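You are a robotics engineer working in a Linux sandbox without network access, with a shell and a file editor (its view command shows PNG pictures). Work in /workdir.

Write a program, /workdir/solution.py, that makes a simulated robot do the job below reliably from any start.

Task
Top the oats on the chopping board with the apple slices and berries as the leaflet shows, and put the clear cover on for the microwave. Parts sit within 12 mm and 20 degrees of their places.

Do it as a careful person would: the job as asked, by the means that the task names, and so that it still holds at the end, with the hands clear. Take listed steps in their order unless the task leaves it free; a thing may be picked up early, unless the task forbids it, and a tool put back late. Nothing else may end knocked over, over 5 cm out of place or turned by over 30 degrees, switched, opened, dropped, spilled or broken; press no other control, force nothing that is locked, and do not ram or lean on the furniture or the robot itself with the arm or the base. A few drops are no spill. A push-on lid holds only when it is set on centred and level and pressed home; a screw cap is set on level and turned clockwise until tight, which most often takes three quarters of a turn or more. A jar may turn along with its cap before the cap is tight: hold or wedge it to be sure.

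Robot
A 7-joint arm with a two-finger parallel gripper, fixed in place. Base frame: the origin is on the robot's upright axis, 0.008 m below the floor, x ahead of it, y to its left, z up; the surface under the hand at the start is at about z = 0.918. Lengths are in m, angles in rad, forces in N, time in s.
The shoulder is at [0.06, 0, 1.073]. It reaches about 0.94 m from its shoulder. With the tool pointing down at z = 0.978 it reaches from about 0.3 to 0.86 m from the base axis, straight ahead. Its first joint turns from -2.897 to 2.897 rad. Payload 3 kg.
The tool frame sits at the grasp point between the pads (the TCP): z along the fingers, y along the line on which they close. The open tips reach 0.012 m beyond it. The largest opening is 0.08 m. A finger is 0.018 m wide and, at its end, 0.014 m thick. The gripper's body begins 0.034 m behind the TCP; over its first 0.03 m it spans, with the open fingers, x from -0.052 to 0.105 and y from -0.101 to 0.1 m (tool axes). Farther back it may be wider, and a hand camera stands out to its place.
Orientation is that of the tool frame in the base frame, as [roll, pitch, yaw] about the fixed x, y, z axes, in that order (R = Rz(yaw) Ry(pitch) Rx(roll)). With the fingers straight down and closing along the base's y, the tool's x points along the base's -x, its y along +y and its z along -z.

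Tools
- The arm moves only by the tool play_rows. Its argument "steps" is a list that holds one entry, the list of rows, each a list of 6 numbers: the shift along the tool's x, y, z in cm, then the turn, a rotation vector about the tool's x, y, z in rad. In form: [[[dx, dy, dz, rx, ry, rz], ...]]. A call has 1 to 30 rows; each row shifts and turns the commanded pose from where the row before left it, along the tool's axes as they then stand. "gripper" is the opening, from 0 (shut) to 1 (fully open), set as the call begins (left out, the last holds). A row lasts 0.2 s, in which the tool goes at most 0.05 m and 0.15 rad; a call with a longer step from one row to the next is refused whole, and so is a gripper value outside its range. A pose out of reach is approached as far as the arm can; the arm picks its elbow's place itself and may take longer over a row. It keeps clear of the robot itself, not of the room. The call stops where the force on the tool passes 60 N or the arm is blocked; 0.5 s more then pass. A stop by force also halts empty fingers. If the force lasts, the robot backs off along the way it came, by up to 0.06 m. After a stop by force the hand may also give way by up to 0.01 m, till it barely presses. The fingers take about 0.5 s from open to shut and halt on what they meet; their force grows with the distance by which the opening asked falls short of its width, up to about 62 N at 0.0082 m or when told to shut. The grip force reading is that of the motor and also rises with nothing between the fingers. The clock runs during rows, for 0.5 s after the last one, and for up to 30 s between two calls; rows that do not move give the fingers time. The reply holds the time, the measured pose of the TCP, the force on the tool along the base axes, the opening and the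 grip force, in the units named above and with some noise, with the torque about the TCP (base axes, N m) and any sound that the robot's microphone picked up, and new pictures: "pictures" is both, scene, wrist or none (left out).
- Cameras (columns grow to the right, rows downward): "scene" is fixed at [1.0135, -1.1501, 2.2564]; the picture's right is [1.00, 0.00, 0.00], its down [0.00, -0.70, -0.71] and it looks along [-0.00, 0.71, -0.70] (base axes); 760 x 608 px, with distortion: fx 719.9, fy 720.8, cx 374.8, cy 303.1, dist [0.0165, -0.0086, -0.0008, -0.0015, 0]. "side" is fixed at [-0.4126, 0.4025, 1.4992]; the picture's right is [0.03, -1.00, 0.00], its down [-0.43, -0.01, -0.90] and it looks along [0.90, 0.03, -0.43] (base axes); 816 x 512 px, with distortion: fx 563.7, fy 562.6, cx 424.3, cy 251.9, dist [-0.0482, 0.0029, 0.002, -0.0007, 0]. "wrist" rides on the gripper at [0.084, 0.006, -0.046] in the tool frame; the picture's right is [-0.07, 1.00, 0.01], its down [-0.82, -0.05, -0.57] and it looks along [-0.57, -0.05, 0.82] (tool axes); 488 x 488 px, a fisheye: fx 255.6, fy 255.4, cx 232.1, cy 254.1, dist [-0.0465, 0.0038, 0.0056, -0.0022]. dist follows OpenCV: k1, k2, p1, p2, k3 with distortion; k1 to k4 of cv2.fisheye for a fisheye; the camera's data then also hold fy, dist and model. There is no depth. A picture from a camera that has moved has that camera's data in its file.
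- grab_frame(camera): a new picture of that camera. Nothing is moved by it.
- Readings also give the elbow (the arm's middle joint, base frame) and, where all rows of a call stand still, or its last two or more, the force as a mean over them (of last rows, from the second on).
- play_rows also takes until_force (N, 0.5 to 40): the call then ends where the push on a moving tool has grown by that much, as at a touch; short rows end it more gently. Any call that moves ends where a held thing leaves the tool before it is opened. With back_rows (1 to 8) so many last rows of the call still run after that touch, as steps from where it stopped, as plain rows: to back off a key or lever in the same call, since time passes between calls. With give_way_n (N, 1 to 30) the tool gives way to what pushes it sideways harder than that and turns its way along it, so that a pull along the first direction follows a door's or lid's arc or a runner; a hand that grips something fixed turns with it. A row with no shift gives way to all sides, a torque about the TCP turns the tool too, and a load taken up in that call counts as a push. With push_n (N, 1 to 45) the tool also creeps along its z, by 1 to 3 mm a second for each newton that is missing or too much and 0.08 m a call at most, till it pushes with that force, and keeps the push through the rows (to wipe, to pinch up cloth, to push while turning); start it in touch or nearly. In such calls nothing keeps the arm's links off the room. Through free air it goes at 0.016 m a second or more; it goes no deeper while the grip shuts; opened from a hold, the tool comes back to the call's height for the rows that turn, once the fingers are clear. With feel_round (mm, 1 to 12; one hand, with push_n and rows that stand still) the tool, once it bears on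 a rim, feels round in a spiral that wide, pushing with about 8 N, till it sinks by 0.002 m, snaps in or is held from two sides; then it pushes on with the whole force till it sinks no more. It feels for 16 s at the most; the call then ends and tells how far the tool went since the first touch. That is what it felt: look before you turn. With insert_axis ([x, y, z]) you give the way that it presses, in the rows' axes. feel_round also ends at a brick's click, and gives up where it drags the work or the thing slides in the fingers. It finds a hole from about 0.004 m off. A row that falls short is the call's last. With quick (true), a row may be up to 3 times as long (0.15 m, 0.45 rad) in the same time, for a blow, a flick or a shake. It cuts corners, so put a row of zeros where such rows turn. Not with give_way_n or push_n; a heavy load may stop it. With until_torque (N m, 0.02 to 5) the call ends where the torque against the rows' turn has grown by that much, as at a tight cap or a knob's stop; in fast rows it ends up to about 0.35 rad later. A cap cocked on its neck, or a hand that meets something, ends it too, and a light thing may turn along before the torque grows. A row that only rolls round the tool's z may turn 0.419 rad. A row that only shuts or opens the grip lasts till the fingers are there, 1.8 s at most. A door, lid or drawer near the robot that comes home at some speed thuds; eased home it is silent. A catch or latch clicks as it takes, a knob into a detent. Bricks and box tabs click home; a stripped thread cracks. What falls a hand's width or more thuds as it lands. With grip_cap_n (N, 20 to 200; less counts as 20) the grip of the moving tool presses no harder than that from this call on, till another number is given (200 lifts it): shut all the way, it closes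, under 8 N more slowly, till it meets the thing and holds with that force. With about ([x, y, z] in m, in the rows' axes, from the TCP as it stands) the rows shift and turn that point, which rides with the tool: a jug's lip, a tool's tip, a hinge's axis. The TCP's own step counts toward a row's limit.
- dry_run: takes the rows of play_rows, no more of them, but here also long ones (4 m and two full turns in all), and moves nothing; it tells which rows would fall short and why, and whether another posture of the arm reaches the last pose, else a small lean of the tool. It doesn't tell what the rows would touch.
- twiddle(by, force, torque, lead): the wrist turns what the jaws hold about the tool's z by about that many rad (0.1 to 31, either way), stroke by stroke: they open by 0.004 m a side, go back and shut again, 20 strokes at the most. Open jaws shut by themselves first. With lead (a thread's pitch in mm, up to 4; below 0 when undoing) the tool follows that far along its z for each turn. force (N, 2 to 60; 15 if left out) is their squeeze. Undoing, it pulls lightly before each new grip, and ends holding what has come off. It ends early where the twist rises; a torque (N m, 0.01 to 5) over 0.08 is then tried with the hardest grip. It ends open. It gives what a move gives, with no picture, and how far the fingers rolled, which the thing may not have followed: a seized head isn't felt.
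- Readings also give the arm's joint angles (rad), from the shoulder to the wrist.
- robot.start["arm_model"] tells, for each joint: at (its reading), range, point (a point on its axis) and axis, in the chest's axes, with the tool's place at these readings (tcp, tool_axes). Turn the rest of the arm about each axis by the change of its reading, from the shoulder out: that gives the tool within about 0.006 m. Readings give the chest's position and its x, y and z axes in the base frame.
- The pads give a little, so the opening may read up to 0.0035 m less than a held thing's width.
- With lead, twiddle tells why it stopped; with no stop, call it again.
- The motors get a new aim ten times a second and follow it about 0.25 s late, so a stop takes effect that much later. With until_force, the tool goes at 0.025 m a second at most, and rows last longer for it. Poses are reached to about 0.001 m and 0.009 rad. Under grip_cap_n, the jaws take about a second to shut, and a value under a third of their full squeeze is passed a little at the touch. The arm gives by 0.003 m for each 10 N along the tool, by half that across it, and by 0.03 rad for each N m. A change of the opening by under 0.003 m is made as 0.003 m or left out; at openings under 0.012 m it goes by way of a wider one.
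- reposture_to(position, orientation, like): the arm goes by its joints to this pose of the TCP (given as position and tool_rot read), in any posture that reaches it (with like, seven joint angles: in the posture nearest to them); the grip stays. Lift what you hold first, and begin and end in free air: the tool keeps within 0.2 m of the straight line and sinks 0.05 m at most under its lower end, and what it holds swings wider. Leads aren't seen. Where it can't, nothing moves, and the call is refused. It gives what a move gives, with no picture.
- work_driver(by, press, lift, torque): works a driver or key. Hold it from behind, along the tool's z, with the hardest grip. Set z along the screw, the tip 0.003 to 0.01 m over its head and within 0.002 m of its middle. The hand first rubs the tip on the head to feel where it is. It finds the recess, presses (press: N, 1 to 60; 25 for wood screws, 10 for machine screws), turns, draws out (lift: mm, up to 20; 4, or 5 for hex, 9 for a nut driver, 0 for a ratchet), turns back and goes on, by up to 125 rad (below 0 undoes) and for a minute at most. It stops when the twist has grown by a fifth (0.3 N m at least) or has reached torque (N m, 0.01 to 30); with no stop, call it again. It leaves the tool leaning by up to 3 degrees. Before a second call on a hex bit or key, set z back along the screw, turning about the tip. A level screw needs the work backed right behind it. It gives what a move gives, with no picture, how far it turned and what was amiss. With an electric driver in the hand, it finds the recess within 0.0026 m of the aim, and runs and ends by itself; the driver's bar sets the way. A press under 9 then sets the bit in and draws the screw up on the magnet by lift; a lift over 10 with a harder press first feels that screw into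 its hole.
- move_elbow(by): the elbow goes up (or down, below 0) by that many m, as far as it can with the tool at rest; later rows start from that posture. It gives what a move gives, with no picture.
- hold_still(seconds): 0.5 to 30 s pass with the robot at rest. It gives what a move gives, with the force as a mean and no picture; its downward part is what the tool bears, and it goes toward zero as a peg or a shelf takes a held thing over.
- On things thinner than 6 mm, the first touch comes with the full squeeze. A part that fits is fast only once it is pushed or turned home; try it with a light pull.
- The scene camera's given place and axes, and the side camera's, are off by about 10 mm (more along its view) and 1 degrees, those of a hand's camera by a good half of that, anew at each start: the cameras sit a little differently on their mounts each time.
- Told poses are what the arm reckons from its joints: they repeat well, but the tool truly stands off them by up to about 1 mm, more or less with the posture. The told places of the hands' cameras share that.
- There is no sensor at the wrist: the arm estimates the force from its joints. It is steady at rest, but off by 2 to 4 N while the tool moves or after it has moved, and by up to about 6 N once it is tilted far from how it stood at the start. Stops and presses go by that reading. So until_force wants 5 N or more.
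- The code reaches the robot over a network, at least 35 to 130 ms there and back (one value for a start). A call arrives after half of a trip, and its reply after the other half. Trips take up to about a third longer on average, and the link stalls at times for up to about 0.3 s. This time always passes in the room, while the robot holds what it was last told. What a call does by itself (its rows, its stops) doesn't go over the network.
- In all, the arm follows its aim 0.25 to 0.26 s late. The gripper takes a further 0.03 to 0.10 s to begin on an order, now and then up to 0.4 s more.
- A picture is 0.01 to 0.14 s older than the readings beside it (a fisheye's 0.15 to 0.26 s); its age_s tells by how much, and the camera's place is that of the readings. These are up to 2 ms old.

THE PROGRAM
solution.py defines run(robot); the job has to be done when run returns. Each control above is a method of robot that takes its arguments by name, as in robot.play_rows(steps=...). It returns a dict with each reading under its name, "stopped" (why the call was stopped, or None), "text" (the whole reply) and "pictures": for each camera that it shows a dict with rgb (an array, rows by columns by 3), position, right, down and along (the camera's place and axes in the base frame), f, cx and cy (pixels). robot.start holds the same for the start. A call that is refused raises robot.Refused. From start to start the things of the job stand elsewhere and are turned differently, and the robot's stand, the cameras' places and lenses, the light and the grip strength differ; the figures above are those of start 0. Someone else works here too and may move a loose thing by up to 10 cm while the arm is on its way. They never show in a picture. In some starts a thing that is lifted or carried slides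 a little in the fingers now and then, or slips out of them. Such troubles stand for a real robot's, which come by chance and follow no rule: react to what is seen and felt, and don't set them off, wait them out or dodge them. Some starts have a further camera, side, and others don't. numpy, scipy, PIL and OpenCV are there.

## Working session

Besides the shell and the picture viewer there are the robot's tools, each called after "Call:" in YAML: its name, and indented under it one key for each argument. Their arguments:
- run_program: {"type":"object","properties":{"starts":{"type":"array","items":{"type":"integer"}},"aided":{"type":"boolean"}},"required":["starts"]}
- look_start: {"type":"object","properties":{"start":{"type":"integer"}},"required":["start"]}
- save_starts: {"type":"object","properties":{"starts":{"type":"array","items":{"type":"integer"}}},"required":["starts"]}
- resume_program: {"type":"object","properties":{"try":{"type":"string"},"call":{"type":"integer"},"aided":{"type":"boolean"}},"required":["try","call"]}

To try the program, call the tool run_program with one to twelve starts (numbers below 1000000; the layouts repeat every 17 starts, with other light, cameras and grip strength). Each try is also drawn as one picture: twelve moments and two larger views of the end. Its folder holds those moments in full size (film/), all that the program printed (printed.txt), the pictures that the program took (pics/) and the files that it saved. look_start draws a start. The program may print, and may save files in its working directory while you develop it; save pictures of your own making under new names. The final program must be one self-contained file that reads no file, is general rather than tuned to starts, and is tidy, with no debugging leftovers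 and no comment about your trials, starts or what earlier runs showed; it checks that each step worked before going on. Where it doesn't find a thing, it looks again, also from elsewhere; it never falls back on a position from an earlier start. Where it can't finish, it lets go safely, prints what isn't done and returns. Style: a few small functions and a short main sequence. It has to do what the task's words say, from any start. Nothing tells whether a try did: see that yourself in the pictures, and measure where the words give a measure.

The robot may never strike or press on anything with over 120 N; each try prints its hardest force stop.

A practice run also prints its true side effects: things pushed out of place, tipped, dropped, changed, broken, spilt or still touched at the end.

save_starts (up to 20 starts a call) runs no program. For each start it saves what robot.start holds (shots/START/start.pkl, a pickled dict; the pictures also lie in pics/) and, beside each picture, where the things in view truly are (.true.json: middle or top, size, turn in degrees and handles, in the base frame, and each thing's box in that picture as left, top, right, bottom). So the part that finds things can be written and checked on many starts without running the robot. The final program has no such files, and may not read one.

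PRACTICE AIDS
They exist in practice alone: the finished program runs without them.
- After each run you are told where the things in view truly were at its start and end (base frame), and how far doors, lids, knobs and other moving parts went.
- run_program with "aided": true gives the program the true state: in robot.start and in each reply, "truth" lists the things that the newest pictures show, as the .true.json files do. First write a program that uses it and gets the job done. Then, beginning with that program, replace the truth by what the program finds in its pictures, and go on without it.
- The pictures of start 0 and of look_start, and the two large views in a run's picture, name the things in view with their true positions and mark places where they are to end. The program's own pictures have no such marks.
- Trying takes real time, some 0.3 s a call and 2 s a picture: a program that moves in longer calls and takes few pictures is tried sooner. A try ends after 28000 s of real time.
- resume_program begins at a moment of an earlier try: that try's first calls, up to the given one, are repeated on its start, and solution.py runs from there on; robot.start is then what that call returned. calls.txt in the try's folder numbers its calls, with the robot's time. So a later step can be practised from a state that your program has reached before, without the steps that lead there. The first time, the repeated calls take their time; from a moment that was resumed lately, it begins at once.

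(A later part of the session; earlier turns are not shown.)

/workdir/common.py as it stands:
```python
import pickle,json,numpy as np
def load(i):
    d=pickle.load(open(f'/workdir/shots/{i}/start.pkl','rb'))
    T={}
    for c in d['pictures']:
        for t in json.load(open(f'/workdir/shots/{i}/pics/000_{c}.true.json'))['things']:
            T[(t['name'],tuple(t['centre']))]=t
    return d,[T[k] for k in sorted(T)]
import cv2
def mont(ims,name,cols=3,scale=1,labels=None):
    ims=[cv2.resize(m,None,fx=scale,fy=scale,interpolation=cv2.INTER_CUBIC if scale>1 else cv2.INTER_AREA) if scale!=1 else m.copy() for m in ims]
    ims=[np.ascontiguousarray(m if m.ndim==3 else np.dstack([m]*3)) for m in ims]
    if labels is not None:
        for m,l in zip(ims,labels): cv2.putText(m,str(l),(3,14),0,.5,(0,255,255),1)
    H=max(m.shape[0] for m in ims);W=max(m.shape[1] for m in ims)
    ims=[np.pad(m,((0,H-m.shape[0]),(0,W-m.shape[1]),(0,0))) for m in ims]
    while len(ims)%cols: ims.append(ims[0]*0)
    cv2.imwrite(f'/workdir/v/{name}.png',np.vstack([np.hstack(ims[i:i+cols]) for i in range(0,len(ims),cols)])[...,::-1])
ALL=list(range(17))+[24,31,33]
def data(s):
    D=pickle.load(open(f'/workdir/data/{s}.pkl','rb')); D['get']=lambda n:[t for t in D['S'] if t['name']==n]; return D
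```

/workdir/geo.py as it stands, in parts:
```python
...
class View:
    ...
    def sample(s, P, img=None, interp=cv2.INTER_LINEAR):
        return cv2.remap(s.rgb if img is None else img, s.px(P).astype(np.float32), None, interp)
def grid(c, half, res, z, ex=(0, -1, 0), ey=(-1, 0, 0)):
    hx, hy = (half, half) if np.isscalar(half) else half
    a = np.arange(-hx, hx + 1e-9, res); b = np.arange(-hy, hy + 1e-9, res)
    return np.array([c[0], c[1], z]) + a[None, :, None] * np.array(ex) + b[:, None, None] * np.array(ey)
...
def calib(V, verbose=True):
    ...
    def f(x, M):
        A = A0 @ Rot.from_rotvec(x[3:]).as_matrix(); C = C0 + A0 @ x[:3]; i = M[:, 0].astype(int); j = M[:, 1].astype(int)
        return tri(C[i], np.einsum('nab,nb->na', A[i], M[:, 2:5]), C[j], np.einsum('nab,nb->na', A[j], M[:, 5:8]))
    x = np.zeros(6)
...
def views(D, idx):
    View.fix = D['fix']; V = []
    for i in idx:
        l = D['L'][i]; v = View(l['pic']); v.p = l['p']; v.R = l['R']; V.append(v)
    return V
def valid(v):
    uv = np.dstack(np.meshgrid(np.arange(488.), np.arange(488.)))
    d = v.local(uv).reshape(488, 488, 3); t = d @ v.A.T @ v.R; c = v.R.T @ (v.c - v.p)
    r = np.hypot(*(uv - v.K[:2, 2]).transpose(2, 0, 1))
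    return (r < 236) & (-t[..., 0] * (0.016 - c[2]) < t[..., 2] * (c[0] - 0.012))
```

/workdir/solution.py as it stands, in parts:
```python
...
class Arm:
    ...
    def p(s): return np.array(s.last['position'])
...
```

```bash
cd /workdir && cat exp/e3.py && cat t1.py && cat t2.py && ls data runs && cat start0/pics/000_wrist.json
```

```text
def run(robot):
    a = Arm(robot)
    w = robot.start['pictures']['wrist']; off = a.R.T @ (w['position'] - a.p)
    seen = {}
    def note(T):
        for t in T or []:
            for k in list(seen):
                if k[0] == t['name'] and np.linalg.norm(np.subtract(k[1], t['centre'])) < 0.01: del seen[k]
            seen[(t['name'], tuple(t['centre']))] = t
    note(robot.start['truth'])
    def look(tag, c, h, pitch):
        R = tool_axes(h, pitch); a.move(np.array(c) - R @ off, R)
        a.last = r = robot.play_rows(steps=[[[0] * 6]], pictures='wrist')
        a.log.append(dict(tag=tag, pic=r['pictures']['wrist'], p=a.p, R=a.R, w=r['grip_width'], truth=r.get('truth'), q=r.get('joint angles')))
        note(r.get('truth'))
    dirn = lambda h: np.array([np.cos(h), np.sin(h), 0]); Z = np.array([0, 0, 1.0])
    for az, pitch in ((0.1, 0.1), (0.6, 0.3), (1.1, 0.1)):
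        look('over', [0.06, 0, 1.32] + 0.42 * dirn(az), az + np.pi, pitch)
    get = lambda n: [t for k, t in seen.items() if k[0] == n]
    if get('chopping board'):
        B = get('chopping board')[0]; C = np.array(B['centre']); d = np.radians(B['yaw'] + 90)
    else:
        C = np.array(get('microwave cover')[0]['centre']) + [0.125, -0.12, -0.04]; d = np.radians(49)
    C[2] -= 0.007
    u, v = dirn(d), dirn(d - np.pi / 2)
    for k, s in enumerate((-0.26, -0.085, 0.085, 0.26)): look('survey', C + s * v - 0.15 * u + 0.25 * Z, d + np.pi, (0.5, 0.0)[k % 2])
    out = lambda c: np.arctan2(c[1], c[0] - 0.06) - 0.1
    for k, s in enumerate((0.28, 0.14, 0, -0.14, -0.28)):
        c = C + s * v + 0.12 * u + 0.25 * Z; look('survey', c, out(c), 0.6)
    look('survey', C + 0.25 * Z - 0.1 * v, d - np.pi / 2, 0.2)
    look('survey', C + 0.25 * Z + 0.2 * v, d + np.pi, 0.1)
    todo = [t for k, t in seen.items() if k[0] in ('apple slice', 'blackberry', 'raspberry', 'oat bowl', 'microwave cover')]
    todo.sort(key=lambda t: -np.dot(t['centre'], v))
    for n, t in enumerate(todo):
        c = np.array(t['centre']); c[2] = C[2] + (0.19 if t['size'][0] < 0.1 else 0.23)
        for du, dv in ((0.03, 0.052), (-0.06, 0), (0.03, -0.052)):
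            look((t['name'], tuple(t['centre'])), c + du * u + dv * v, out(c), 0.3)
    a.save(); pickle.dump(list(seen.values()), open('seen.pkl', 'wb'))
from common import *; from geo import *
import warnings,time; warnings.simplefilter('ignore')
ims=[]
blur=lambda m,s: cv2.GaussianBlur(m,(0,0),s)
for s in (6,14,7):
    D=data(s); V=views(D,range(14)); B=D['get']('chopping board')[0]; d=np.radians(B['yaw']+90)
    u=np.array([np.cos(d),np.sin(d),0]);w=np.array([np.sin(d),-np.cos(d),0]); z0=B['foot_top_z'][0]
    t=time.time()
    for v in V:
        v.f=np.log(v.rgb.astype(np.float32)+8); v.ok=valid(v).astype(np.float32); v.g=np.dstack([v.f.mean(2),v.ok]); v.f[v.ok==0]=np.nan
    G=grid(np.array(B['centre'])+.05*w,(.5,.3),.0016,z0,w,-u)
    M=np.nanmedian([v.sample(G+[0,0,.015],v.f) for v in V],0)
    zs=np.arange(0,.09,.003); C=[]
    for z in zs:
        s1=s2=n=0
        for v in V:
            g,ok=cv2.split(v.sample(G+[0,0,z],v.g)); ok=(blur(ok,3)>.999).astype(np.float32)
            g=blur(g,.6)-blur(g,2); g=ok*g/np.sqrt(blur(g*g,2.5)+1e-4); s1=s1+g; s2=s2+g*g; n=n+ok
        C.append(blur((s1*s1-s2)/(n*(n-1)+4),2))
    C=np.array(C);k=np.argmax(C,0); top=C.max(0)
    print(time.time()-t)
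    H=cv2.applyColorMap((k*8).astype(np.uint8),cv2.COLORMAP_JET)[...,::-1].copy(); H[top<.3]=0
    ims+=[np.clip(np.exp(M)-8,0,255).astype(np.uint8),H,(np.clip(C[0],0,1)*255).astype(np.uint8)]
mont(ims,'a',3,.85)
from common import *; from geo import *
A=[];Bs=[];la=[];lb=[]
for s in ALL:
    D=data(s); z0=D['get']('chopping board')[0]['foot_top_z'][0]
    for i in range(14,len(D['L']),3):
        n,c=D['L'][i]['tag']; V=views(D,range(i,i+3))
        if n=='blackberry' and c[2]<z0+.017:
            for v in V[:2]: A.append((255*(v.sample(grid(c,.028,.0005,c[2]),None,cv2.INTER_CUBIC)/255.)**.65).astype(np.uint8)); la.append(s)
        if n=='apple slice':
            Bs.append(V[0].sample(grid(c,.034,.0006,c[2]),None,cv2.INTER_CUBIC)); lb.append(s)
mont(A,'a',12,1,la); mont(Bs,'b',12,1,lb)
data:
0.pkl
1.pkl
10.pkl
11.pkl
12.pkl
13.pkl
14.pkl
15.pkl
16.pkl
2.pkl
24.pkl
3.pkl
31.pkl
33.pkl
4.pkl
5.pkl
6.pkl
7.pkl
8.pkl
9.pkl

runs:
002_start14
003_start6
004_start6
006_start0
006_start1
006_start10
006_start11
006_start2
006_start3
006_start4
006_start5
006_start6
006_start7
006_start8
006_start9
007_start12
007_start13
007_start14
007_start15
007_start16
007_start24
007_start31
007_start33
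008_start16
008_start4
009_start16
010_start13
011_start13
{"position": [0.171, 0.433, 1.3519], "right": [0.0723, 0.9974, -0.0093], "down": [0.8204, -0.0542, 0.5693], "along": [0.5673, -0.0489, -0.8221], "f": 255.6, "cx": 232.1, "cy": 254.1, "fy": 255.4, "dist": [-0.0465, 0.0038, 0.0056, -0.0022], "model": "fisheye", "age_s": 0.247}
```

View /workdir/start0/pics/000_scene.png

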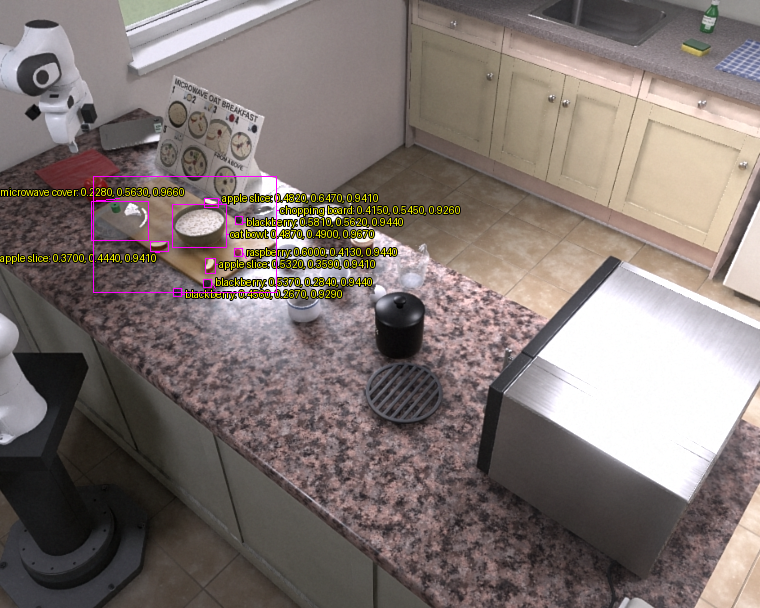

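```bash
cd /workdir && rm -f v/*.png && cat > t3.py <<'E'
from common import *; from geo import *
import warnings,time; warnings.simplefilter('ignore')
ims=[]
for s in ALL[:17]:
    D=data(s); V=views(D,range(14)); B=D['get']('chopping board')[0]; d=np.radians(B['yaw']+90)
    u=np.array([np.cos(d),np.sin(d),0]);w=np.array([np.sin(d),-np.cos(d),0]); z0=B['foot_top_z'][0]
    for v in V:
        v.f=np.log(v.rgb.astype(np.float32)+8); v.f[~valid(v)]=np.nan
    G=grid(np.array(B['centre'])+.05*w,(.42,.24),.002,z0,w,-u)
    M=np.nanmedian([v.sample(G+[0,0,.02],v.f) for v in V],0)
    ims.append(np.clip(np.exp(M)-8,0,255).astype(np.uint8))
mont(ims,'a',4,1,ALL)
E
python3 t3.py
```

```text
(no output)
```

View /workdir/v/a.png

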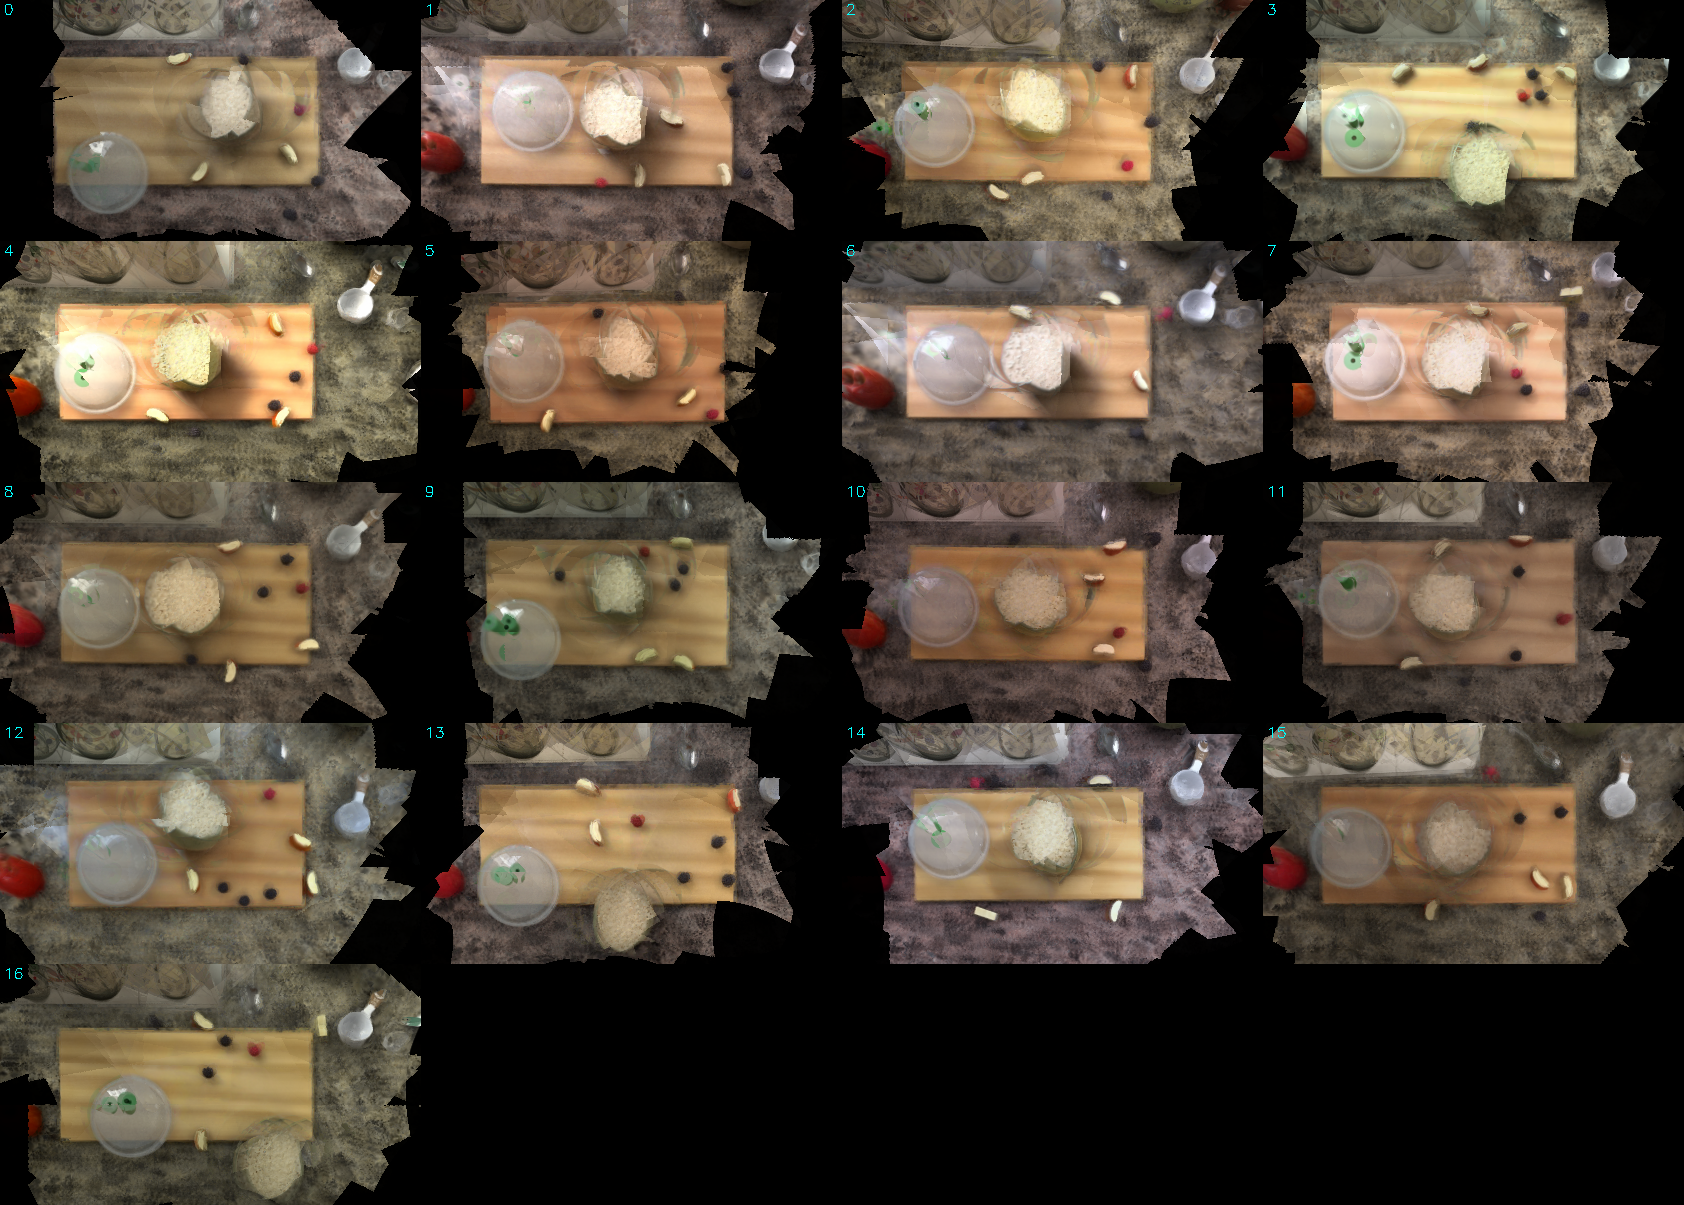

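```bash
cd /workdir && rm -f v/*.png && cat > t3.py <<'E'
from common import *; from geo import *
acc={};sz={}
for s in ALL:
    D=data(s)
    B=D['get']('chopping board')[0]; Lf=[t for t in D['S'] if 'leaflet' in t['name'] or 'card' in t['name']]
    o=D['get']('oat bowl')[0]; cv=D['get']('microwave cover')[0]
    print(s,B['yaw'],[l['yaw'] for l in Lf],o['size'],o.get('tilt'),cv['size'],cv.get('tilt'),[t['size'] for t in D['get']('apple slice')][:1],D['get']('blackberry')[0]['size'],D['get']('raspberry')[0]['size'])
    for i in range(14,len(D['L']),3):
        n,c=D['L'][i]['tag']; V=views(D,range(i,i+3))
        t=min(D['get'](n),key=lambda t:np.linalg.norm(np.subtract(t['centre'],c)))
        tl=t.get('tilt',0) or 0; y=np.radians(t['yaw']); ex=np.array([np.cos(y),np.sin(y),0]); ey=np.array([np.sin(y),-np.cos(y),0])
        key=(n,round(tl/90)); 
        if 4<tl<80 or 'berry' in n: continue
        h={'apple slice':.03,'oat bowl':.09,'microwave cover':.03}[n]
        for v in V: acc.setdefault(key,[]).append(v.sample(grid(t['centre'],h,h/150,t['foot_top_z'][1],ex,ey),None,cv2.INTER_CUBIC))
ims=[]
for k in sorted(acc):
    m=np.mean(acc[k],0).astype(np.uint8); m[::25,::25]=[0,0,255]; m[1::25,::25]=[0,0,255]; ims.append(m)
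mont(ims,'a',4,1.3,sorted(acc))
E
python3 t3.py
```

```text
0 -40.0 [-40.0] [0.15, 0.148, 0.067] 0 [0.163, 0.161, 0.066] 0 [[0.046, 0.018, 0.016]] [0.022, 0.021, 0.022] [0.021, 0.02, 0.021]
1 -39.0 [-40.0] [0.15, 0.148, 0.067] 0 [0.163, 0.161, 0.066] 0 [[0.046, 0.018, 0.016]] [0.022, 0.021, 0.022] [0.021, 0.02, 0.021]
2 -42.0 [-45.0] [0.15, 0.148, 0.067] 0 [0.163, 0.161, 0.066] 0 [[0.046, 0.018, 0.016]] [0.022, 0.021, 0.022] [0.021, 0.02, 0.021]
3 -50.0 [-51.0] [0.15, 0.148, 0.067] 0 [0.163, 0.161, 0.066] 0 [[0.046, 0.018, 0.016]] [0.022, 0.021, 0.022] [0.021, 0.02, 0.021]
4 -52.0 [-53.0] [0.15, 0.148, 0.067] 0 [0.163, 0.161, 0.066] 0 [[0.046, 0.018, 0.016]] [0.022, 0.021, 0.022] [0.021, 0.02, 0.021]
5 -50.0 [-49.0] [0.15, 0.148, 0.067] 0 [0.163, 0.161, 0.066] 0 [[0.046, 0.018, 0.016]] [0.022, 0.021, 0.022] [0.021, 0.02, 0.021]
6 -43.0 [-43.0] [0.15, 0.148, 0.067] 0 [0.163, 0.161, 0.066] 0 [[0.046, 0.018, 0.016]] [0.022, 0.021, 0.022] [0.021, 0.02, 0.021]
7 -46.0 [-41.0] [0.15, 0.148, 0.067] 0 [0.163, 0.161, 0.066] 0 [[0.046, 0.018, 0.016]] [0.022, 0.021, 0.022] [0.021, 0.02, 0.021]
8 -40.0 [-40.0] [0.15, 0.148, 0.067] 0 [0.163, 0.161, 0.066] 0 [[0.046, 0.018, 0.016]] [0.022, 0.021, 0.022] [0.021, 0.02, 0.021]
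9 -42.0 [-42.0] [0.15, 0.148, 0.067] 0 [0.163, 0.161, 0.066] 0 [[0.046, 0.018, 0.016]] [0.022, 0.021, 0.022] [0.021, 0.02, 0.021]
10 -49.0 [-49.0] [0.15, 0.148, 0.067] 0 [0.163, 0.161, 0.066] 0 [[0.046, 0.018, 0.016]] [0.022, 0.021, 0.022] [0.021, 0.02, 0.021]
11 -44.0 [-44.0] [0.15, 0.148, 0.067] 0 [0.163, 0.161, 0.066] 0 [[0.046, 0.018, 0.016]] [0.022, 0.021, 0.022] [0.021, 0.02, 0.021]
12 -41.0 [-41.0] [0.15, 0.148, 0.067] 0 [0.163, 0.161, 0.066] 0 [[0.046, 0.018, 0.016]] [0.022, 0.021, 0.022] [0.021, 0.02, 0.021]
13 -52.0 [-51.0] [0.15, 0.148, 0.067] 14 [0.163, 0.161, 0.066] 0 [[0.046, 0.018, 0.016]] [0.022, 0.021, 0.022] [0.021, 0.02, 0.021]
14 -40.0 [-40.0] [0.15, 0.148, 0.067] 0 [0.163, 0.161, 0.066] 0 [[0.046, 0.018, 0.016]] [0.022, 0.021, 0.022] [0.021, 0.02, 0.021]
15 -39.0 [-36.0] [0.15, 0.148, 0.067] 0 [0.163, 0.161, 0.066] 0 [[0.046, 0.018, 0.016]] [0.022, 0.021, 0.022] [0.021, 0.02, 0.021]
16 -48.0 [-48.0] [0.15, 0.148, 0.067] 11 [0.163, 0.161, 0.066] 0 [[0.046, 0.018, 0.016]] [0.022, 0.021, 0.022] [0.021, 0.02, 0.021]
24 -46.0 [-41.0] [0.15, 0.148, 0.067] 0 [0.163, 0.161, 0.066] 0 [[0.046, 0.018, 0.016]] [0.022, 0.021, 0.022] [0.021, 0.02, 0.021]
31 -40.0 [-40.0] [0.15, 0.148, 0.067] 0 [0.163, 0.161, 0.066] 0 [[0.046, 0.018, 0.016]] [0.022, 0.021, 0.022] [0.021, 0.02, 0.021]
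33 -48.0 [-48.0] [0.15, 0.148, 0.067] 16 [0.163, 0.161, 0.066] 0 [[0.046, 0.018, 0.016]] [0.022, 0.021, 0.022] [0.021, 0.02, 0.021]
```

View /workdir/v/a.png

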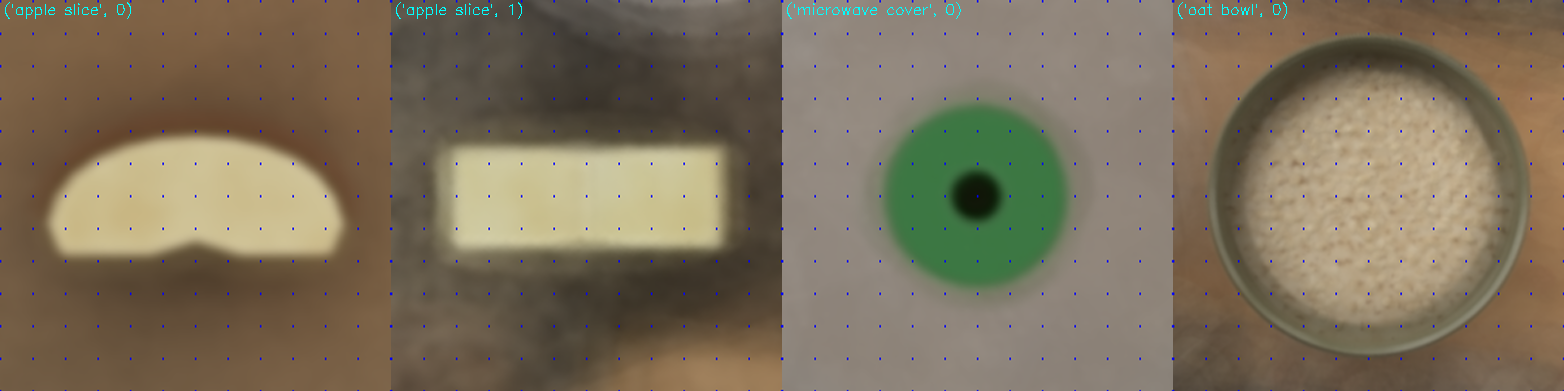

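```bash
cd /workdir
python3 -c "
from common import *
for i in range(20):
    d,T=load(i); p=d['position']; print(i,p,round(np.arctan2(p[1],p[0]-.06),2),d['tool_rot'][2],end=' | ')
print(d.keys()); print(d['arm_model'])
"
mkdir -p src && cat > src/a_head.py <<'E'
"""Top the oats with apple slices and berries as the leaflet shows, then cover the bowl.

Everything is found with the wrist camera. Lengths are in m, angles in rad, forces in N.
"""
import itertools
import warnings
from dataclasses import dataclass, field, replace

import cv2
import numpy as np
from scipy import ndimage
from scipy.optimize import least_squares
from scipy.spatial.transform import Rotation

warnings.simplefilter("ignore", RuntimeWarning)  # what no picture shows is NaN
RNG = np.random.default_rng(0)
UP = np.array([0.0, 0.0, 1.0])
SHOULDER = np.array([0.06, 0.0, 1.073])
NOMINAL_COUNTER = 0.918


# ---------------------------------------------------------------- geometry

def direction(angle):
    return np.stack([np.cos(angle), np.sin(angle), np.zeros_like(angle)], -1)


def bearing(vector):
    return np.arctan2(vector[1], vector[0])


def wrap(angle, low=-np.pi):
    return (angle - low) % (2 * np.pi) + low


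def span(vectors):
    """Horizontal length."""
    return np.hypot(vectors[..., 0], vectors[..., 1])


def turn(rotvec):
    return Rotation.from_rotvec(rotvec).as_matrix()


def circle(radius, z=0.0, count=32):
    return radius * direction(np.linspace(0, 2 * np.pi, count, endpoint=False)) + z * UP


def level_grid(centre, yaw, half_x, half_y, cell):
    x, y = np.meshgrid(np.arange(-half_x, half_x, cell), np.arange(-half_y, half_y, cell))
    return centre + x[..., None] * direction(yaw) + y[..., None] * direction(yaw + np.pi / 2)


def maximise(score, start, spread, rounds=14, samples=160):
    """Cross-entropy search; score rates a batch of parameter vectors."""
    best, spread = np.array(start, float), np.array(spread, float)
    for _ in range(rounds):
        trials = best + spread * RNG.standard_normal((samples, len(best)))
        elite = trials[np.argsort(-np.nan_to_num(score(trials), nan=-9))[:samples // 10]]
        best, spread = elite.mean(0), 0.35 * spread + 0.65 * elite.std(0)
    return best, np.nan_to_num(score(best[None])[0], nan=-9)


E
cat > src/b_view.py <<'E'
# ---------------------------------------------------------------- pictures

class View:
    """A picture of the fisheye wrist camera, as log colours; the hand's part of it is NaN."""

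    mount_error = np.zeros(6)  # shift and turn in the camera's axes, see calibrate()

    def __init__(self, picture, tcp, tool):
        self.told_axes = Rotation.from_matrix(
            np.column_stack([picture["right"], picture["down"], picture["along"]])).as_matrix()
        self.told_place = np.array(picture["position"])
        self.focal = np.array([picture["f"], picture["fy"]])
        self.middle = np.array([picture["cx"], picture["cy"]])
        self.distortion = np.array(picture["dist"], float)
        self.rgb = picture["rgb"]
        pixels = np.indices(self.rgb.shape[:2])[::-1].reshape(2, -1).T
        rays = self.rays(pixels) @ self.told_axes.T @ tool
        lens = (self.told_place - tcp) @ tool
        on_hand = -rays[:, 0] * (0.016 - lens[2]) > rays[:, 2] * (lens[0] - 0.012)
        unseen = on_hand | (span(pixels - self.middle) > 0.484 * len(self.rgb))
        self.image = np.log(self.rgb.astype(np.float32) + 8)
        self.image[unseen.reshape(self.rgb.shape[:2])] = np.nan

    @property
    def axes(self):
        return self.told_axes @ turn(self.mount_error[3:])

    @property
    def place(self):
        return self.told_place + self.told_axes @ self.mount_error[:3]

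    def rays(self, pixels):
        """Unit rays through these pixels, in the camera's axes."""
        flat = (np.reshape(pixels, (-1, 1, 2)) - self.middle) / self.focal
        flat = cv2.fisheye.undistortPoints(np.ascontiguousarray(flat), np.eye(3), self.distortion)
        rays = np.c_[flat[:, 0], np.ones(len(flat))]
        return rays / np.linalg.norm(rays, axis=1, keepdims=True)

    def colours(self, points):
        """The log colours seen at a two-dimensional array of points of the room."""
        local = (points - self.place) @ self.axes
        radius = span(local) + 1e-9
        angle = np.minimum(np.arctan2(radius, local[..., 2]), 1.3)
        scale = angle * np.polyval([*self.distortion[::-1], 1], angle ** 2) / radius
        pixels = local[..., :2] * scale[..., None] * self.focal + self.middle
        return cv2.remap(self.image, pixels.astype(np.float32), None, cv2.INTER_LINEAR,
                         borderValue=(np.nan,) * 3)


def matched_rays(views):
    """Rows of (view, other view, ray, other ray) for the features that two views share."""
    sift = cv2.SIFT_create(1500, contrastThreshold=0.02)
    features = {}
    for index, view in enumerate(views):
        keys, codes = sift.detectAndCompute(cv2.cvtColor(view.rgb, cv2.COLOR_RGB2GRAY), None)
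        if len(keys) > 1:
            features[index] = view.rays([key.pt for key in keys]), codes
    return np.array([[i, j, *features[i][0][best.queryIdx], *features[j][0][best.trainIdx]]
                     for i, j in itertools.combinations(features, 2)
                     for best, second in cv2.BFMatcher().knnMatch(features[i][1], features[j][1], 2)
                     if best.distance < 0.7 * second.distance])


def triangulate(views, matches, mount_error):
    """Where matched rays meet, the angle by which they miss, and whether they cross well."""
    told = np.array([view.told_axes for view in views])
    axes = told @ turn(mount_error[3:])
    places = np.array([view.told_place for view in views]) + told @ mount_error[:3]
    i, j = matches[:, :2].astype(int).T
    first = np.einsum("nab,nb->na", axes[i], matches[:, 2:5])
    second = np.einsum("nab,nb->na", axes[j], matches[:, 5:8])
    normal, base = np.cross(first, second), places[j] - places[i]
    sine = np.linalg.norm(normal, axis=1) + 1e-9
    far_i = (np.cross(base, second) * normal).sum(1) / sine ** 2
    far_j = (np.cross(base, first) * normal).sum(1) / sine ** 2
    points = (places[i] + first * far_i[:, None] + places[j] + second * far_j[:, None]) / 2
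    miss = (base * normal).sum(1) / sine / np.hypot(far_i, far_j)
    near = np.minimum(far_i, far_j)
    return points, miss, (near > 0.06) & (near < 0.8) & (sine > 0.1)


def calibrate(views):
    """Find how the camera truly sits on the hand; returns the feature points of the room."""
    matches, error = matched_rays(views), np.zeros(6)
    stiffness = np.repeat([0.3, 0.15], 3)
    for tolerance in (0.04, 0.008, 0.004):
        _, miss, sound = triangulate(views, matches, error)
        kept = matches[sound & (abs(miss) < tolerance)]
        error = least_squares(lambda e: np.r_[triangulate(views, kept, e)[1], e * stiffness],
                              error, loss="soft_l1", f_scale=tolerance / 4).x
    View.mount_error = error
    return triangulate(views, kept, error)[0]


def blur(image, sigma):
    """Gaussian blur that passes over NaN."""
    known = np.isfinite(image)
    total = cv2.GaussianBlur(np.where(known, image, 0).astype(np.float32), (0, 0), sigma)
    return total / cv2.GaussianBlur(known.astype(np.float32), (0, 0), sigma)


E
cat > src/c_board.py <<'E'
# ---------------------------------------------------------------- board

WOOD = np.array([1.5, 0.5, -1.5])


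def board_edges(shapes, margin):
    """Points round boards given as rows of (x, y, z, yaw, half length, half width)."""
    along = np.linspace(-0.95, 0.95, 30)
    ones = np.ones_like(along)
    x = np.r_[along, along, ones, -ones] * (shapes[:, 4:5] + margin)
    y = np.r_[ones, -ones, along, along] * (shapes[:, 5:6] + margin)
    yaw = shapes[:, 3:4]
    return shapes[:, None, :3] + x[..., None] * direction(yaw) + y[..., None] * direction(yaw + np.pi / 2)


def fit_board(views, shape, margin, spread_z):
    def score(shapes):
        inner, outer = board_edges(shapes, -margin), board_edges(shapes, margin)
        steps = [(view.colours(inner) - view.colours(outer)) @ WOOD for view in views]
        return np.nan_to_num(np.nanmean(np.tanh(np.array(steps) / 0.5), 0)).mean(1)
    return maximise(score, shape, [margin, margin, spread_z, 4 * margin, margin, margin])


def spot_board(views):
    """The best wood-coloured rectangle on the counter, and how clearly it stands out."""
    cell = 0.008
    guesses = []
    for yaw in np.arange(0, np.pi, 0.1):
        grid = level_grid(NOMINAL_COUNTER * UP, yaw, 1.2, 1.2, cell)
        wood = np.nanmean([view.colours(grid) @ WOOD for view in views], 0)
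        wood = np.nan_to_num(np.clip(wood - np.nanmedian(wood), 0, 0.8))
        inner, outer = (cv2.blur(wood, size) for size in ((61, 29), (73, 41)))
        best = np.unravel_index(np.argmax(inner - outer), wood.shape)
        guesses.append(((inner - outer)[best], [*grid[best], yaw, 0.25, 0.12]))
    shape, _ = fit_board(views, max(guesses)[1], 0.02, 0)
    return fit_board(views, shape, 0.01, 0)


E
cat > lib.py <<'E'
from common import *
import glob,time,sys
exec(''.join(open(f).read() for f in sorted(glob.glob('/workdir/src/*.py'))))
def vs(D,idx):
    return [View(D['L'][i]['pic'],D['L'][i]['p'],D['L'][i]['R']) for i in idx]
np.set_printoptions(suppress=True,precision=3,linewidth=200)
show=lambda M: np.clip(np.nan_to_num(np.exp(M)-8),0,255).astype(np.uint8)
E
cat > t4.py <<'E'
from lib import *
for s in ALL:
    D=data(s); B=D['get']('chopping board')[0]; View.mount_error=np.zeros(6)
    tr=np.r_[B['centre'][:2],B['foot_top_z'][1],np.radians(B['yaw'])%np.pi,np.array(B['size'][:2])/2]
    t=time.time(); V=vs(D,range(3)); b,sc=spot_board(V); t1=time.time()-t
    View.mount_error=D['fix']; V=vs(D,range(14)); b[2]=B['foot_top_z'][0]+.014; b2,_=fit_board(V,b,.008,0);b2,sc2=fit_board(V,b2,.002,0.001)
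    print(s,((b-tr)*1000).round(0),round(sc,2),((b2-tr)*1000).round(1),round(sc2,2),round(t1,1),round(time.time()-t,1))
E
python3 t4.py
```

```text
0 [0.257, 0.4272, 1.3055] 1.14 3.141 | 1 [0.4815, 0.1516, 1.2804] 0.35 -3.141 | 2 [0.4235, 0.2375, 1.2658] 0.58 3.138 | 3 [0.4044, 0.0632, 1.2492] 0.18 3.14 | 4 [0.0919, 0.4398, 1.2593] 1.5 3.14 | 5 [0.1475, 0.4008, 1.2172] 1.36 -3.141 | 6 [0.3952, 0.3898, 1.2118] 0.86 -3.142 | 7 [0.4435, 0.0516, 1.2186] 0.13 3.14 | 8 [0.1822, 0.3366, 1.2381] 1.22 -3.142 | 9 [0.2685, 0.2641, 1.2595] 0.9 3.141 | 10 [0.2882, 0.3907, 1.2374] 1.04 -3.141 | 11 [0.2887, 0.3869, 1.3039] 1.04 -3.138 | 12 [0.136, 0.4962, 1.2215] 1.42 3.141 | 13 [0.4531, -0.0655, 1.1989] -0.17 -3.141 | 14 [0.4378, 0.275, 1.2532] 0.63 -3.142 | 15 [0.453, 0.0408, 1.2888] 0.1 3.141 | 16 [0.4995, 0.0482, 1.2746] 0.11 3.14 | 17 [0.4404, 0.2037, 1.2942] 0.49 3.14 | 18 [0.489, 0.0606, 1.2577] 0.14 3.138 | 19 [0.4509, 0.2108, 1.2692] 0.49 -3.141 | dict_keys(['stopped', 'text', 'time', 'position', 'tool_rot', 'force', 'wrist_torque', 'grip_width', 'grasp_force', 'joint angles', 'elbow', 'chest position', 'chest axes', 'pictures', 'arm_model'])
{'at': [0.42551, -0.34418, 0.0555, 1.92632, 0.01815, 1.55928, 0.47805], 'range': [[-2.86234, 2.86234], [-1.72788, 1.72788], [-2.86234, 2.86234], [0.10472, 3.03687], [-2.86234, 2.86234], [-0.57596, 3.12414], [-3.64774, 2.07694]], 'point': [[0.06, 0.0, 0.0], [0.06, 0.0, 0.0], [-0.0371, -0.044, 0.2975], [0.0316, -0.0078, 0.3253], [0.3728, 0.1705, 0.4032], [0.3728, 0.1705, 0.4032], [0.4509, 0.2109, 0.2962]], 'axis': [[0.0, 0.0, 1.0], [-0.4129, 0.9108, 0.0], [-0.3073, -0.1393, 0.9414], [-0.4598, 0.8878, -0.0187], [0.888, 0.4597, -0.0119], [-0.4597, 0.8881, -0.0006], [0.0, -0.0007, -1.0]], 'slides': [False, False, False, False, False, False, False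], 'tcp': [0.4509, 0.2108, 0.1962], 'tool_axes': [[-1.0, 0.0004, 0.0], [0.0004, 1.0, -0.0007], [0.0, -0.0007, -1.0]]}
0 [ 5.  2. -1.  6.  0. -2.] 0.67 [ 0.1 -0.6 -3.2  1.   0.4  0.6] 0.58 0.8 2.0
1 [-5. -5. -1. -9. -8. -4.] 0.81 [ 0.   0.1 -1.9 -5.7  0.6  1.1] 0.62 0.9 2.0
2 [ 51. -44.   1.  -9. -80.   7.] 0.48 [ 53.3 -49.7  -3.3  -4.  -71.    1.7] 0.44 0.8 1.9
3 [ -4.   2.   1. -19.   1.   1.] 0.63 [-0.5  0.7 -1.4 -3.6  0.3  1. ] 0.53 0.8 1.9
4 [ 42. -45.   0. -12. -54.  11.] 0.59 [ 39.5 -50.   -2.2   2.8 -62.6   1.7] 0.51 0.9 2.0
5 [-326.  255.    0.    1.  -36.  -71.] 0.44 [-334.1  251.7    0.8   -9.7  -56.9  -76.2] 0.28 0.8 2.0
6 [ 11.  -3.   1. -10.  -1.   0.] 0.72 [-0.1 -0.4 -2.7 -2.7  0.6  1.4] 0.59 0.9 2.0
7 [-306.  248.    0. -135.  -57.  -16.] 0.47 [-303.8  255.3   -3.3  -97.9  -54.6  -12.5] 0.23 0.9 2.0
8 [ -7.  -6.  -1. -17.  -4.  -3.] 0.76 [-1.  -0.3 -2.9 -9.6  0.8  1.2] 0.59 0.9 2.0
9 [ 6. 13.  0.  8. 10. 10.] 0.52 [ 0.4  0.  -2.7 -5.8  0.9  1.5] 0.59 0.9 2.0
10 [ 5. -5.  1.  9.  5.  6.] 0.79 [ 0.5 -0.4 -2.3 -4.5  0.5  1.8] 0.68 0.9 2.0
11 [13.  3.  0. 12. 16.  9.] 0.54 [ 1.   0.3 -1.5  8.1  0.7  1.1] 0.56 0.8 1.9
12 [-9. -2.  0. 23.  1.  2.] 0.68 [ 0.1  0.1 -3.4  5.2  1.1  1.7] 0.57 0.8 1.9
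13 [ 2. -6.  1. -0.  3. -2.] 0.75 [ 0.2 -1.6 -1.4  2.6  0.3  1. ] 0.6 0.9 2.0
14 [-8. -2.  1.  2. -4. -2.] 0.79 [-0.1 -0.8 -2.1  6.5  0.8  1.1] 0.69 0.9 2.0
15 [ 7. -0.  0. 14.  3.  3.] 0.79 [ 0.6 -0.2 -2.7  3.6  0.6  1.9] 0.62 0.8 1.9
16 [-4. 15.  0.  7.  5.  5.] 0.71 [ 0.6 -0.4 -0.6 -1.3  0.1  1.6] 0.56 0.8 1.9
24 [ 1. -3.  0.  2. -4.  0.] 0.7 [ 0.6 -1.2 -2.9  2.6  0.6  1.2] 0.58 0.9 2.0
31 [ 6. -7.  1.  2. -4.  1.] 0.6 [-0.2  0.1 -1.7  6.2  0.9  1. ] 0.52 0.8 1.9
33 [-271.  283.    0.  176.  -43.  -20.] 0.33 [-270.5  290.7    1.    87.9  -57.2   -8.2] 0.13 0.9 2.0
```

```bash
cd /workdir && cat > src/c_board.py <<'E'
# ---------------------------------------------------------------- board

BOARD_HALF = np.array([0.25, 0.12])
BOARD_THICKNESS = 0.014
YELLOW = np.array([0.0, 1.1, -1.0])


def board_edges(boards, margin):
    """Points round boards given as rows of (x, y, z, yaw, scale)."""
    along = np.linspace(-0.95, 0.95, 30)
    ones = np.ones_like(along)
    yaw, scale = boards[:, 3:4], boards[:, 4:5]
    x = np.r_[along, along, ones, -ones] * (BOARD_HALF[0] * scale + margin)
    y = np.r_[ones, -ones, along, along] * (BOARD_HALF[1] * scale + margin)
    return boards[:, None, :3] + x[..., None] * direction(yaw) + y[..., None] * direction(yaw + np.pi / 2)


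def fit_board(views, board, margins):
    def score(boards):
        inner, outer = board_edges(boards, -margin), board_edges(boards, margin)
        steps = np.array([(view.colours(inner) - view.colours(outer)) @ YELLOW for view in views])
        contrast = np.nan_to_num(np.nanmean(np.tanh(steps / 0.15), 0)).mean(1)
        return contrast - 5 * np.maximum(abs(boards[:, 4] - 1) - 0.1, 0)

    for margin in margins:
        board, quality = maximise(score, board, margin * np.array([1, 1, 0, 4, 4]), rounds=10)
    return board, quality


def spot_board(views):
    """The best wood-coloured rectangle on the counter, and how clearly it stands out."""
    cell, guesses = 0.008, []
    size = 2 * (BOARD_HALF / cell).astype(int) + 1
    for yaw in np.arange(0, np.pi, 0.1):
        grid = level_grid((NOMINAL_COUNTER + BOARD_THICKNESS) * UP, yaw, 1.2, 1.2, cell)
        wood = np.nanmean([view.colours(grid) @ YELLOW for view in views], 0)
        wood = np.nan_to_num(np.clip(wood - np.nanmedian(wood), 0, 0.3))
        contrast = cv2.blur(wood, size) - cv2.blur(wood, size + 12)
        guesses.append((contrast.max(), [*grid.reshape(-1, 3)[contrast.argmax()], yaw, 1]))
    return fit_board(views, max(guesses)[1], (0.03, 0.015))


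E
cat > t4.py <<'E'
from lib import *
for s in ALL:
    D=data(s); B=D['get']('chopping board')[0]; View.mount_error=np.zeros(6)
    tr=np.r_[B['centre'][:2],B['foot_top_z'][1],np.radians(B['yaw'])%np.pi,B['size'][0]*2]
    t=time.time(); V=vs(D,range(3)); b,sc=spot_board(V); t1=time.time()-t
    View.mount_error=D['fix']; V=vs(D,range(14)); b[2]=B['foot_top_z'][0]+.014; b2,sc2=fit_board(V,b,(.015,.005,.002))
    print(s,((b-tr)*1000).round(0),round(sc,2),((b2-tr)*1000).round(1),round(sc2,2),round(t1,1),round(time.time()-t,1))
E
python3 t4.py
```

```text
0 [  1.  -9.  -1.  32. -26.] 0.78 [-0.1 -1.2 -1.  -0.3 -0.3] 0.66 0.8 2.1
1 [-11. -10.  -1. -19. -44.] 0.86 [ 4.8  6.1 -1.  -3.5  1.4] 0.46 0.8 2.1
2 [ -7. -10.   1.  -1.  11.] 0.61 [ 0.4 -3.3  1.  -4.7 -7.3] 0.44 0.8 2.0
3 [-14.  -8.   1.  -4. -42.] 0.67 [-6.9 -5.1  1.  -5.8 -0.5] 0.4 0.8 2.0
4 [ -3.  -1.   0. -24.  14.] 0.67 [ 6.1  4.3 -0.   4.   1.8] 0.4 0.8 2.0
5 [ 3. -4.  0. 18. 22.] 0.49 [5.  2.7 0.  2.7 0.9] 0.33 0.8 2.0
6 [  7.  -9.   1. -21. -26.] 0.66 [ 3.6  3.1  1.  -5.3 -2.2] 0.41 0.8 2.0
7 [ -6.   1.   0.  -7. -20.] 0.46 [-2.8 -4.9  0.  -0.3  0.9] 0.31 0.8 2.0
8 [ -4. -15.  -1. -11. -45.] 0.82 [ -1.3  -0.6  -1.  -10.7   3.8] 0.62 0.8 2.0
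9 [-1. -2.  0. 29. 41.] 0.62 [ 6.3  6.   0.  -5.5 -0.8] 0.46 0.8 2.0
10 [ 2. -9.  1.  4. 10.] 0.89 [-0.3 -1.4  1.  -5.6 -1.9] 0.68 0.9 2.1
11 [-3. -5.  0.  8. 31.] 0.62 [0.8 0.1 0.  8.9 4.3] 0.47 0.8 2.0
12 [-20. -20.   0.  60.  -8.] 0.65 [ -8.3 -11.8  -0.    8.7   2.2] 0.37 0.9 2.1
13 [ -3. -18.   1.   2. -14.] 0.8 [-2.  -3.4  1.   4.2 -4.6] 0.52 0.9 2.2
14 [-10.  -4.   1.   8. -30.] 0.89 [-0.4 -1.3  1.   5.6  1.6] 0.74 1.0 2.3
15 [  1.  -6.   0.  -7. -19.] 0.81 [  5.8  -5.5   0.    3.4 -33. ] 0.45 0.9 2.1
16 [ -8.   4.   0.   5. -34.] 0.72 [-6.3 -6.9  0.  -3.9  1.9] 0.49 0.9 2.1
24 [ -5.  -7.   0.   4. -27.] 0.67 [-3.2 -5.2  0.   3.2  0.2] 0.41 0.9 2.2
31 [-3. -7.  1. -1. -3.] 0.43 [-0.7 -0.9  1.   4.4  3.5] 0.36 0.8 2.1
33 [ 151. -910.    0.   20. -123.] 0.25 [ 145.6 -946.6    0.    -2.6  -51.6] 0.09 0.8 2.2
```

```bash
cd /workdir && python3 - <<'E'
s=open('src/c_board.py').read()
s=s.replace("YELLOW = np.array([0.0, 1.1, -1.0])\n",'''

def woodiness(colours):
    """High for bright tan; not for red."""
    return np.minimum(colours @ [1.5, 0.5, -1.5], colours @ [-3, 5, -1.5] + 2)
''')
s=s.replace("(view.colours(inner) - view.colours(outer)) @ YELLOW for view","woodiness(view.colours(inner)) - woodiness(view.colours(outer)) for view")
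s=s.replace("steps / 0.15","steps / 0.5").replace("view.colours(grid) @ YELLOW","woodiness(view.colours(grid))").replace("0, 0.3))","0, 0.8))")
open('src/c_board.py','w').write(s)
E
python3 t4.py
```

```text
0 [ -1. -14.  -1.   2. -34.] 0.66 [ 0.1 -1.  -1.   1.8 -1.9] 0.56 1.0 2.4
1 [-11. -10.  -1. -18. -51.] 0.82 [ 4.6  5.9 -1.  -2.8  0.3] 0.43 1.0 2.4
2 [-15.  -6.   1.  -7.  -3.] 0.64 [-0.1 -2.5  1.  -5.  -7.4] 0.44 1.0 2.3
3 [-14.  -3.   1.   0. -34.] 0.61 [ 5.9  5.8  1.  -2.3 -2.2] 0.37 0.9 2.2
4 [-5. -2.  0. 14. -5.] 0.71 [ 6.3  4.4 -0.   5.2  0.3] 0.41 0.9 2.2
5 [ 3. -4.  0. 19. 23.] 0.64 [4.8 2.7 0.  7.4 0.2] 0.39 0.9 2.4
6 [  6. -10.   1. -14. -31.] 0.67 [ 4.   3.4  1.  -3.8 -3.1] 0.42 0.9 2.3
7 [ -5.   0.   0.  -4. -25.] 0.55 [-2.4 -4.6  0.   0.6  0. ] 0.36 1.0 2.3
8 [ -1. -13.  -1. -18. -48.] 0.74 [-1.  -0.6 -1.  -9.   1.6] 0.57 0.9 2.3
9 [-0. -5.  0. 28. 22.] 0.59 [ 5.9  5.7  0.  -5.3 -1.5] 0.42 1.0 2.3
10 [ -5. -11.   1. -26.   6.] 0.83 [-0.1 -1.4  1.  -5.8 -2.7] 0.61 0.9 2.3
11 [-5. -7.  0. 22. 20.] 0.66 [0.9 0.4 0.  7.7 2.8] 0.51 0.9 2.2
12 [-20. -19.   0.  61.  -6.] 0.63 [ -8.1 -10.5  -0.    6.7   0.2] 0.39 0.9 2.3
13 [-12. -14.   1.   2. -53.] 0.74 [-3.  -4.   1.   6.5 -4.8] 0.45 0.9 2.2
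14 [-11.  -6.   1.   6. -30.] 0.78 [-0.4 -1.3  1.   5.9  0.6] 0.65 0.9 2.3
15 [  0. -10.   0.  17. -29.] 0.77 [-2.4 -4.1  0.   3.8 -3.8] 0.43 0.9 2.2
16 [ -7.   6.   0.  19. -34.] 0.71 [-6.3 -7.   0.  -0.5 -1. ] 0.46 0.9 2.2
24 [ -6.  -6.   0.   8. -29.] 0.66 [-2.9 -4.8  0.   3.4 -0.8] 0.41 0.9 2.3
31 [  3. -14.   1.  -7. -30.] 0.58 [-0.3 -0.3  1.   7.4  1.8] 0.5 0.9 2.2
33 [ -7.  -5.   0.   4. -46.] 0.55 [-7.7 -6.7  0.   2.3  0.8] 0.35 0.9 2.3
```

```bash
cd /workdir && python3 - <<'E'
s=open('src/c_board.py').read()
s=s.replace("(x, y, z, yaw, scale)","(x, y, z, yaw, half length, half width)")
s=s.replace("yaw, scale = boards[:, 3:4], boards[:, 4:5]","yaw = boards[:, 3:4]").replace("BOARD_HALF[0] * scale","boards[:, 4:5]").replace("BOARD_HALF[1] * scale","boards[:, 5:6]")
s=s.replace("5 * np.maximum(abs(boards[:, 4] - 1) - 0.1, 0)","5 * np.maximum(abs(boards[:, 4:] / BOARD_HALF - 1) - 0.12, 0).sum(1)").replace("[1, 1, 0, 4, 4]), rounds=10)","[1, 1, 0, 4, 1, 1]))")
open('src/c_board.py','w').write(s)
s=open('t4.py').read().replace("B['size'][0]*2","np.array(B['size'][:2])/2").replace(",round(t1,1),round(time.time()-t,1)","")
open('t4.py','w').write(s)
E
python3 t4.py
```

```text
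Traceback (most recent call last):
  File "/workdir/t4.py", line 5, in <module>
    t=time.time(); V=vs(D,range(3)); b,sc=spot_board(V); t1=time.time()-t
                                          ~~~~~~~~~~^^^
  File "<string>", line 208, in spot_board
  File "<string>", line 194, in fit_board
  File "<string>", line 58, in maximise
ValueError: operands could not be broadcast together with shapes (6,) (160,5) 
```

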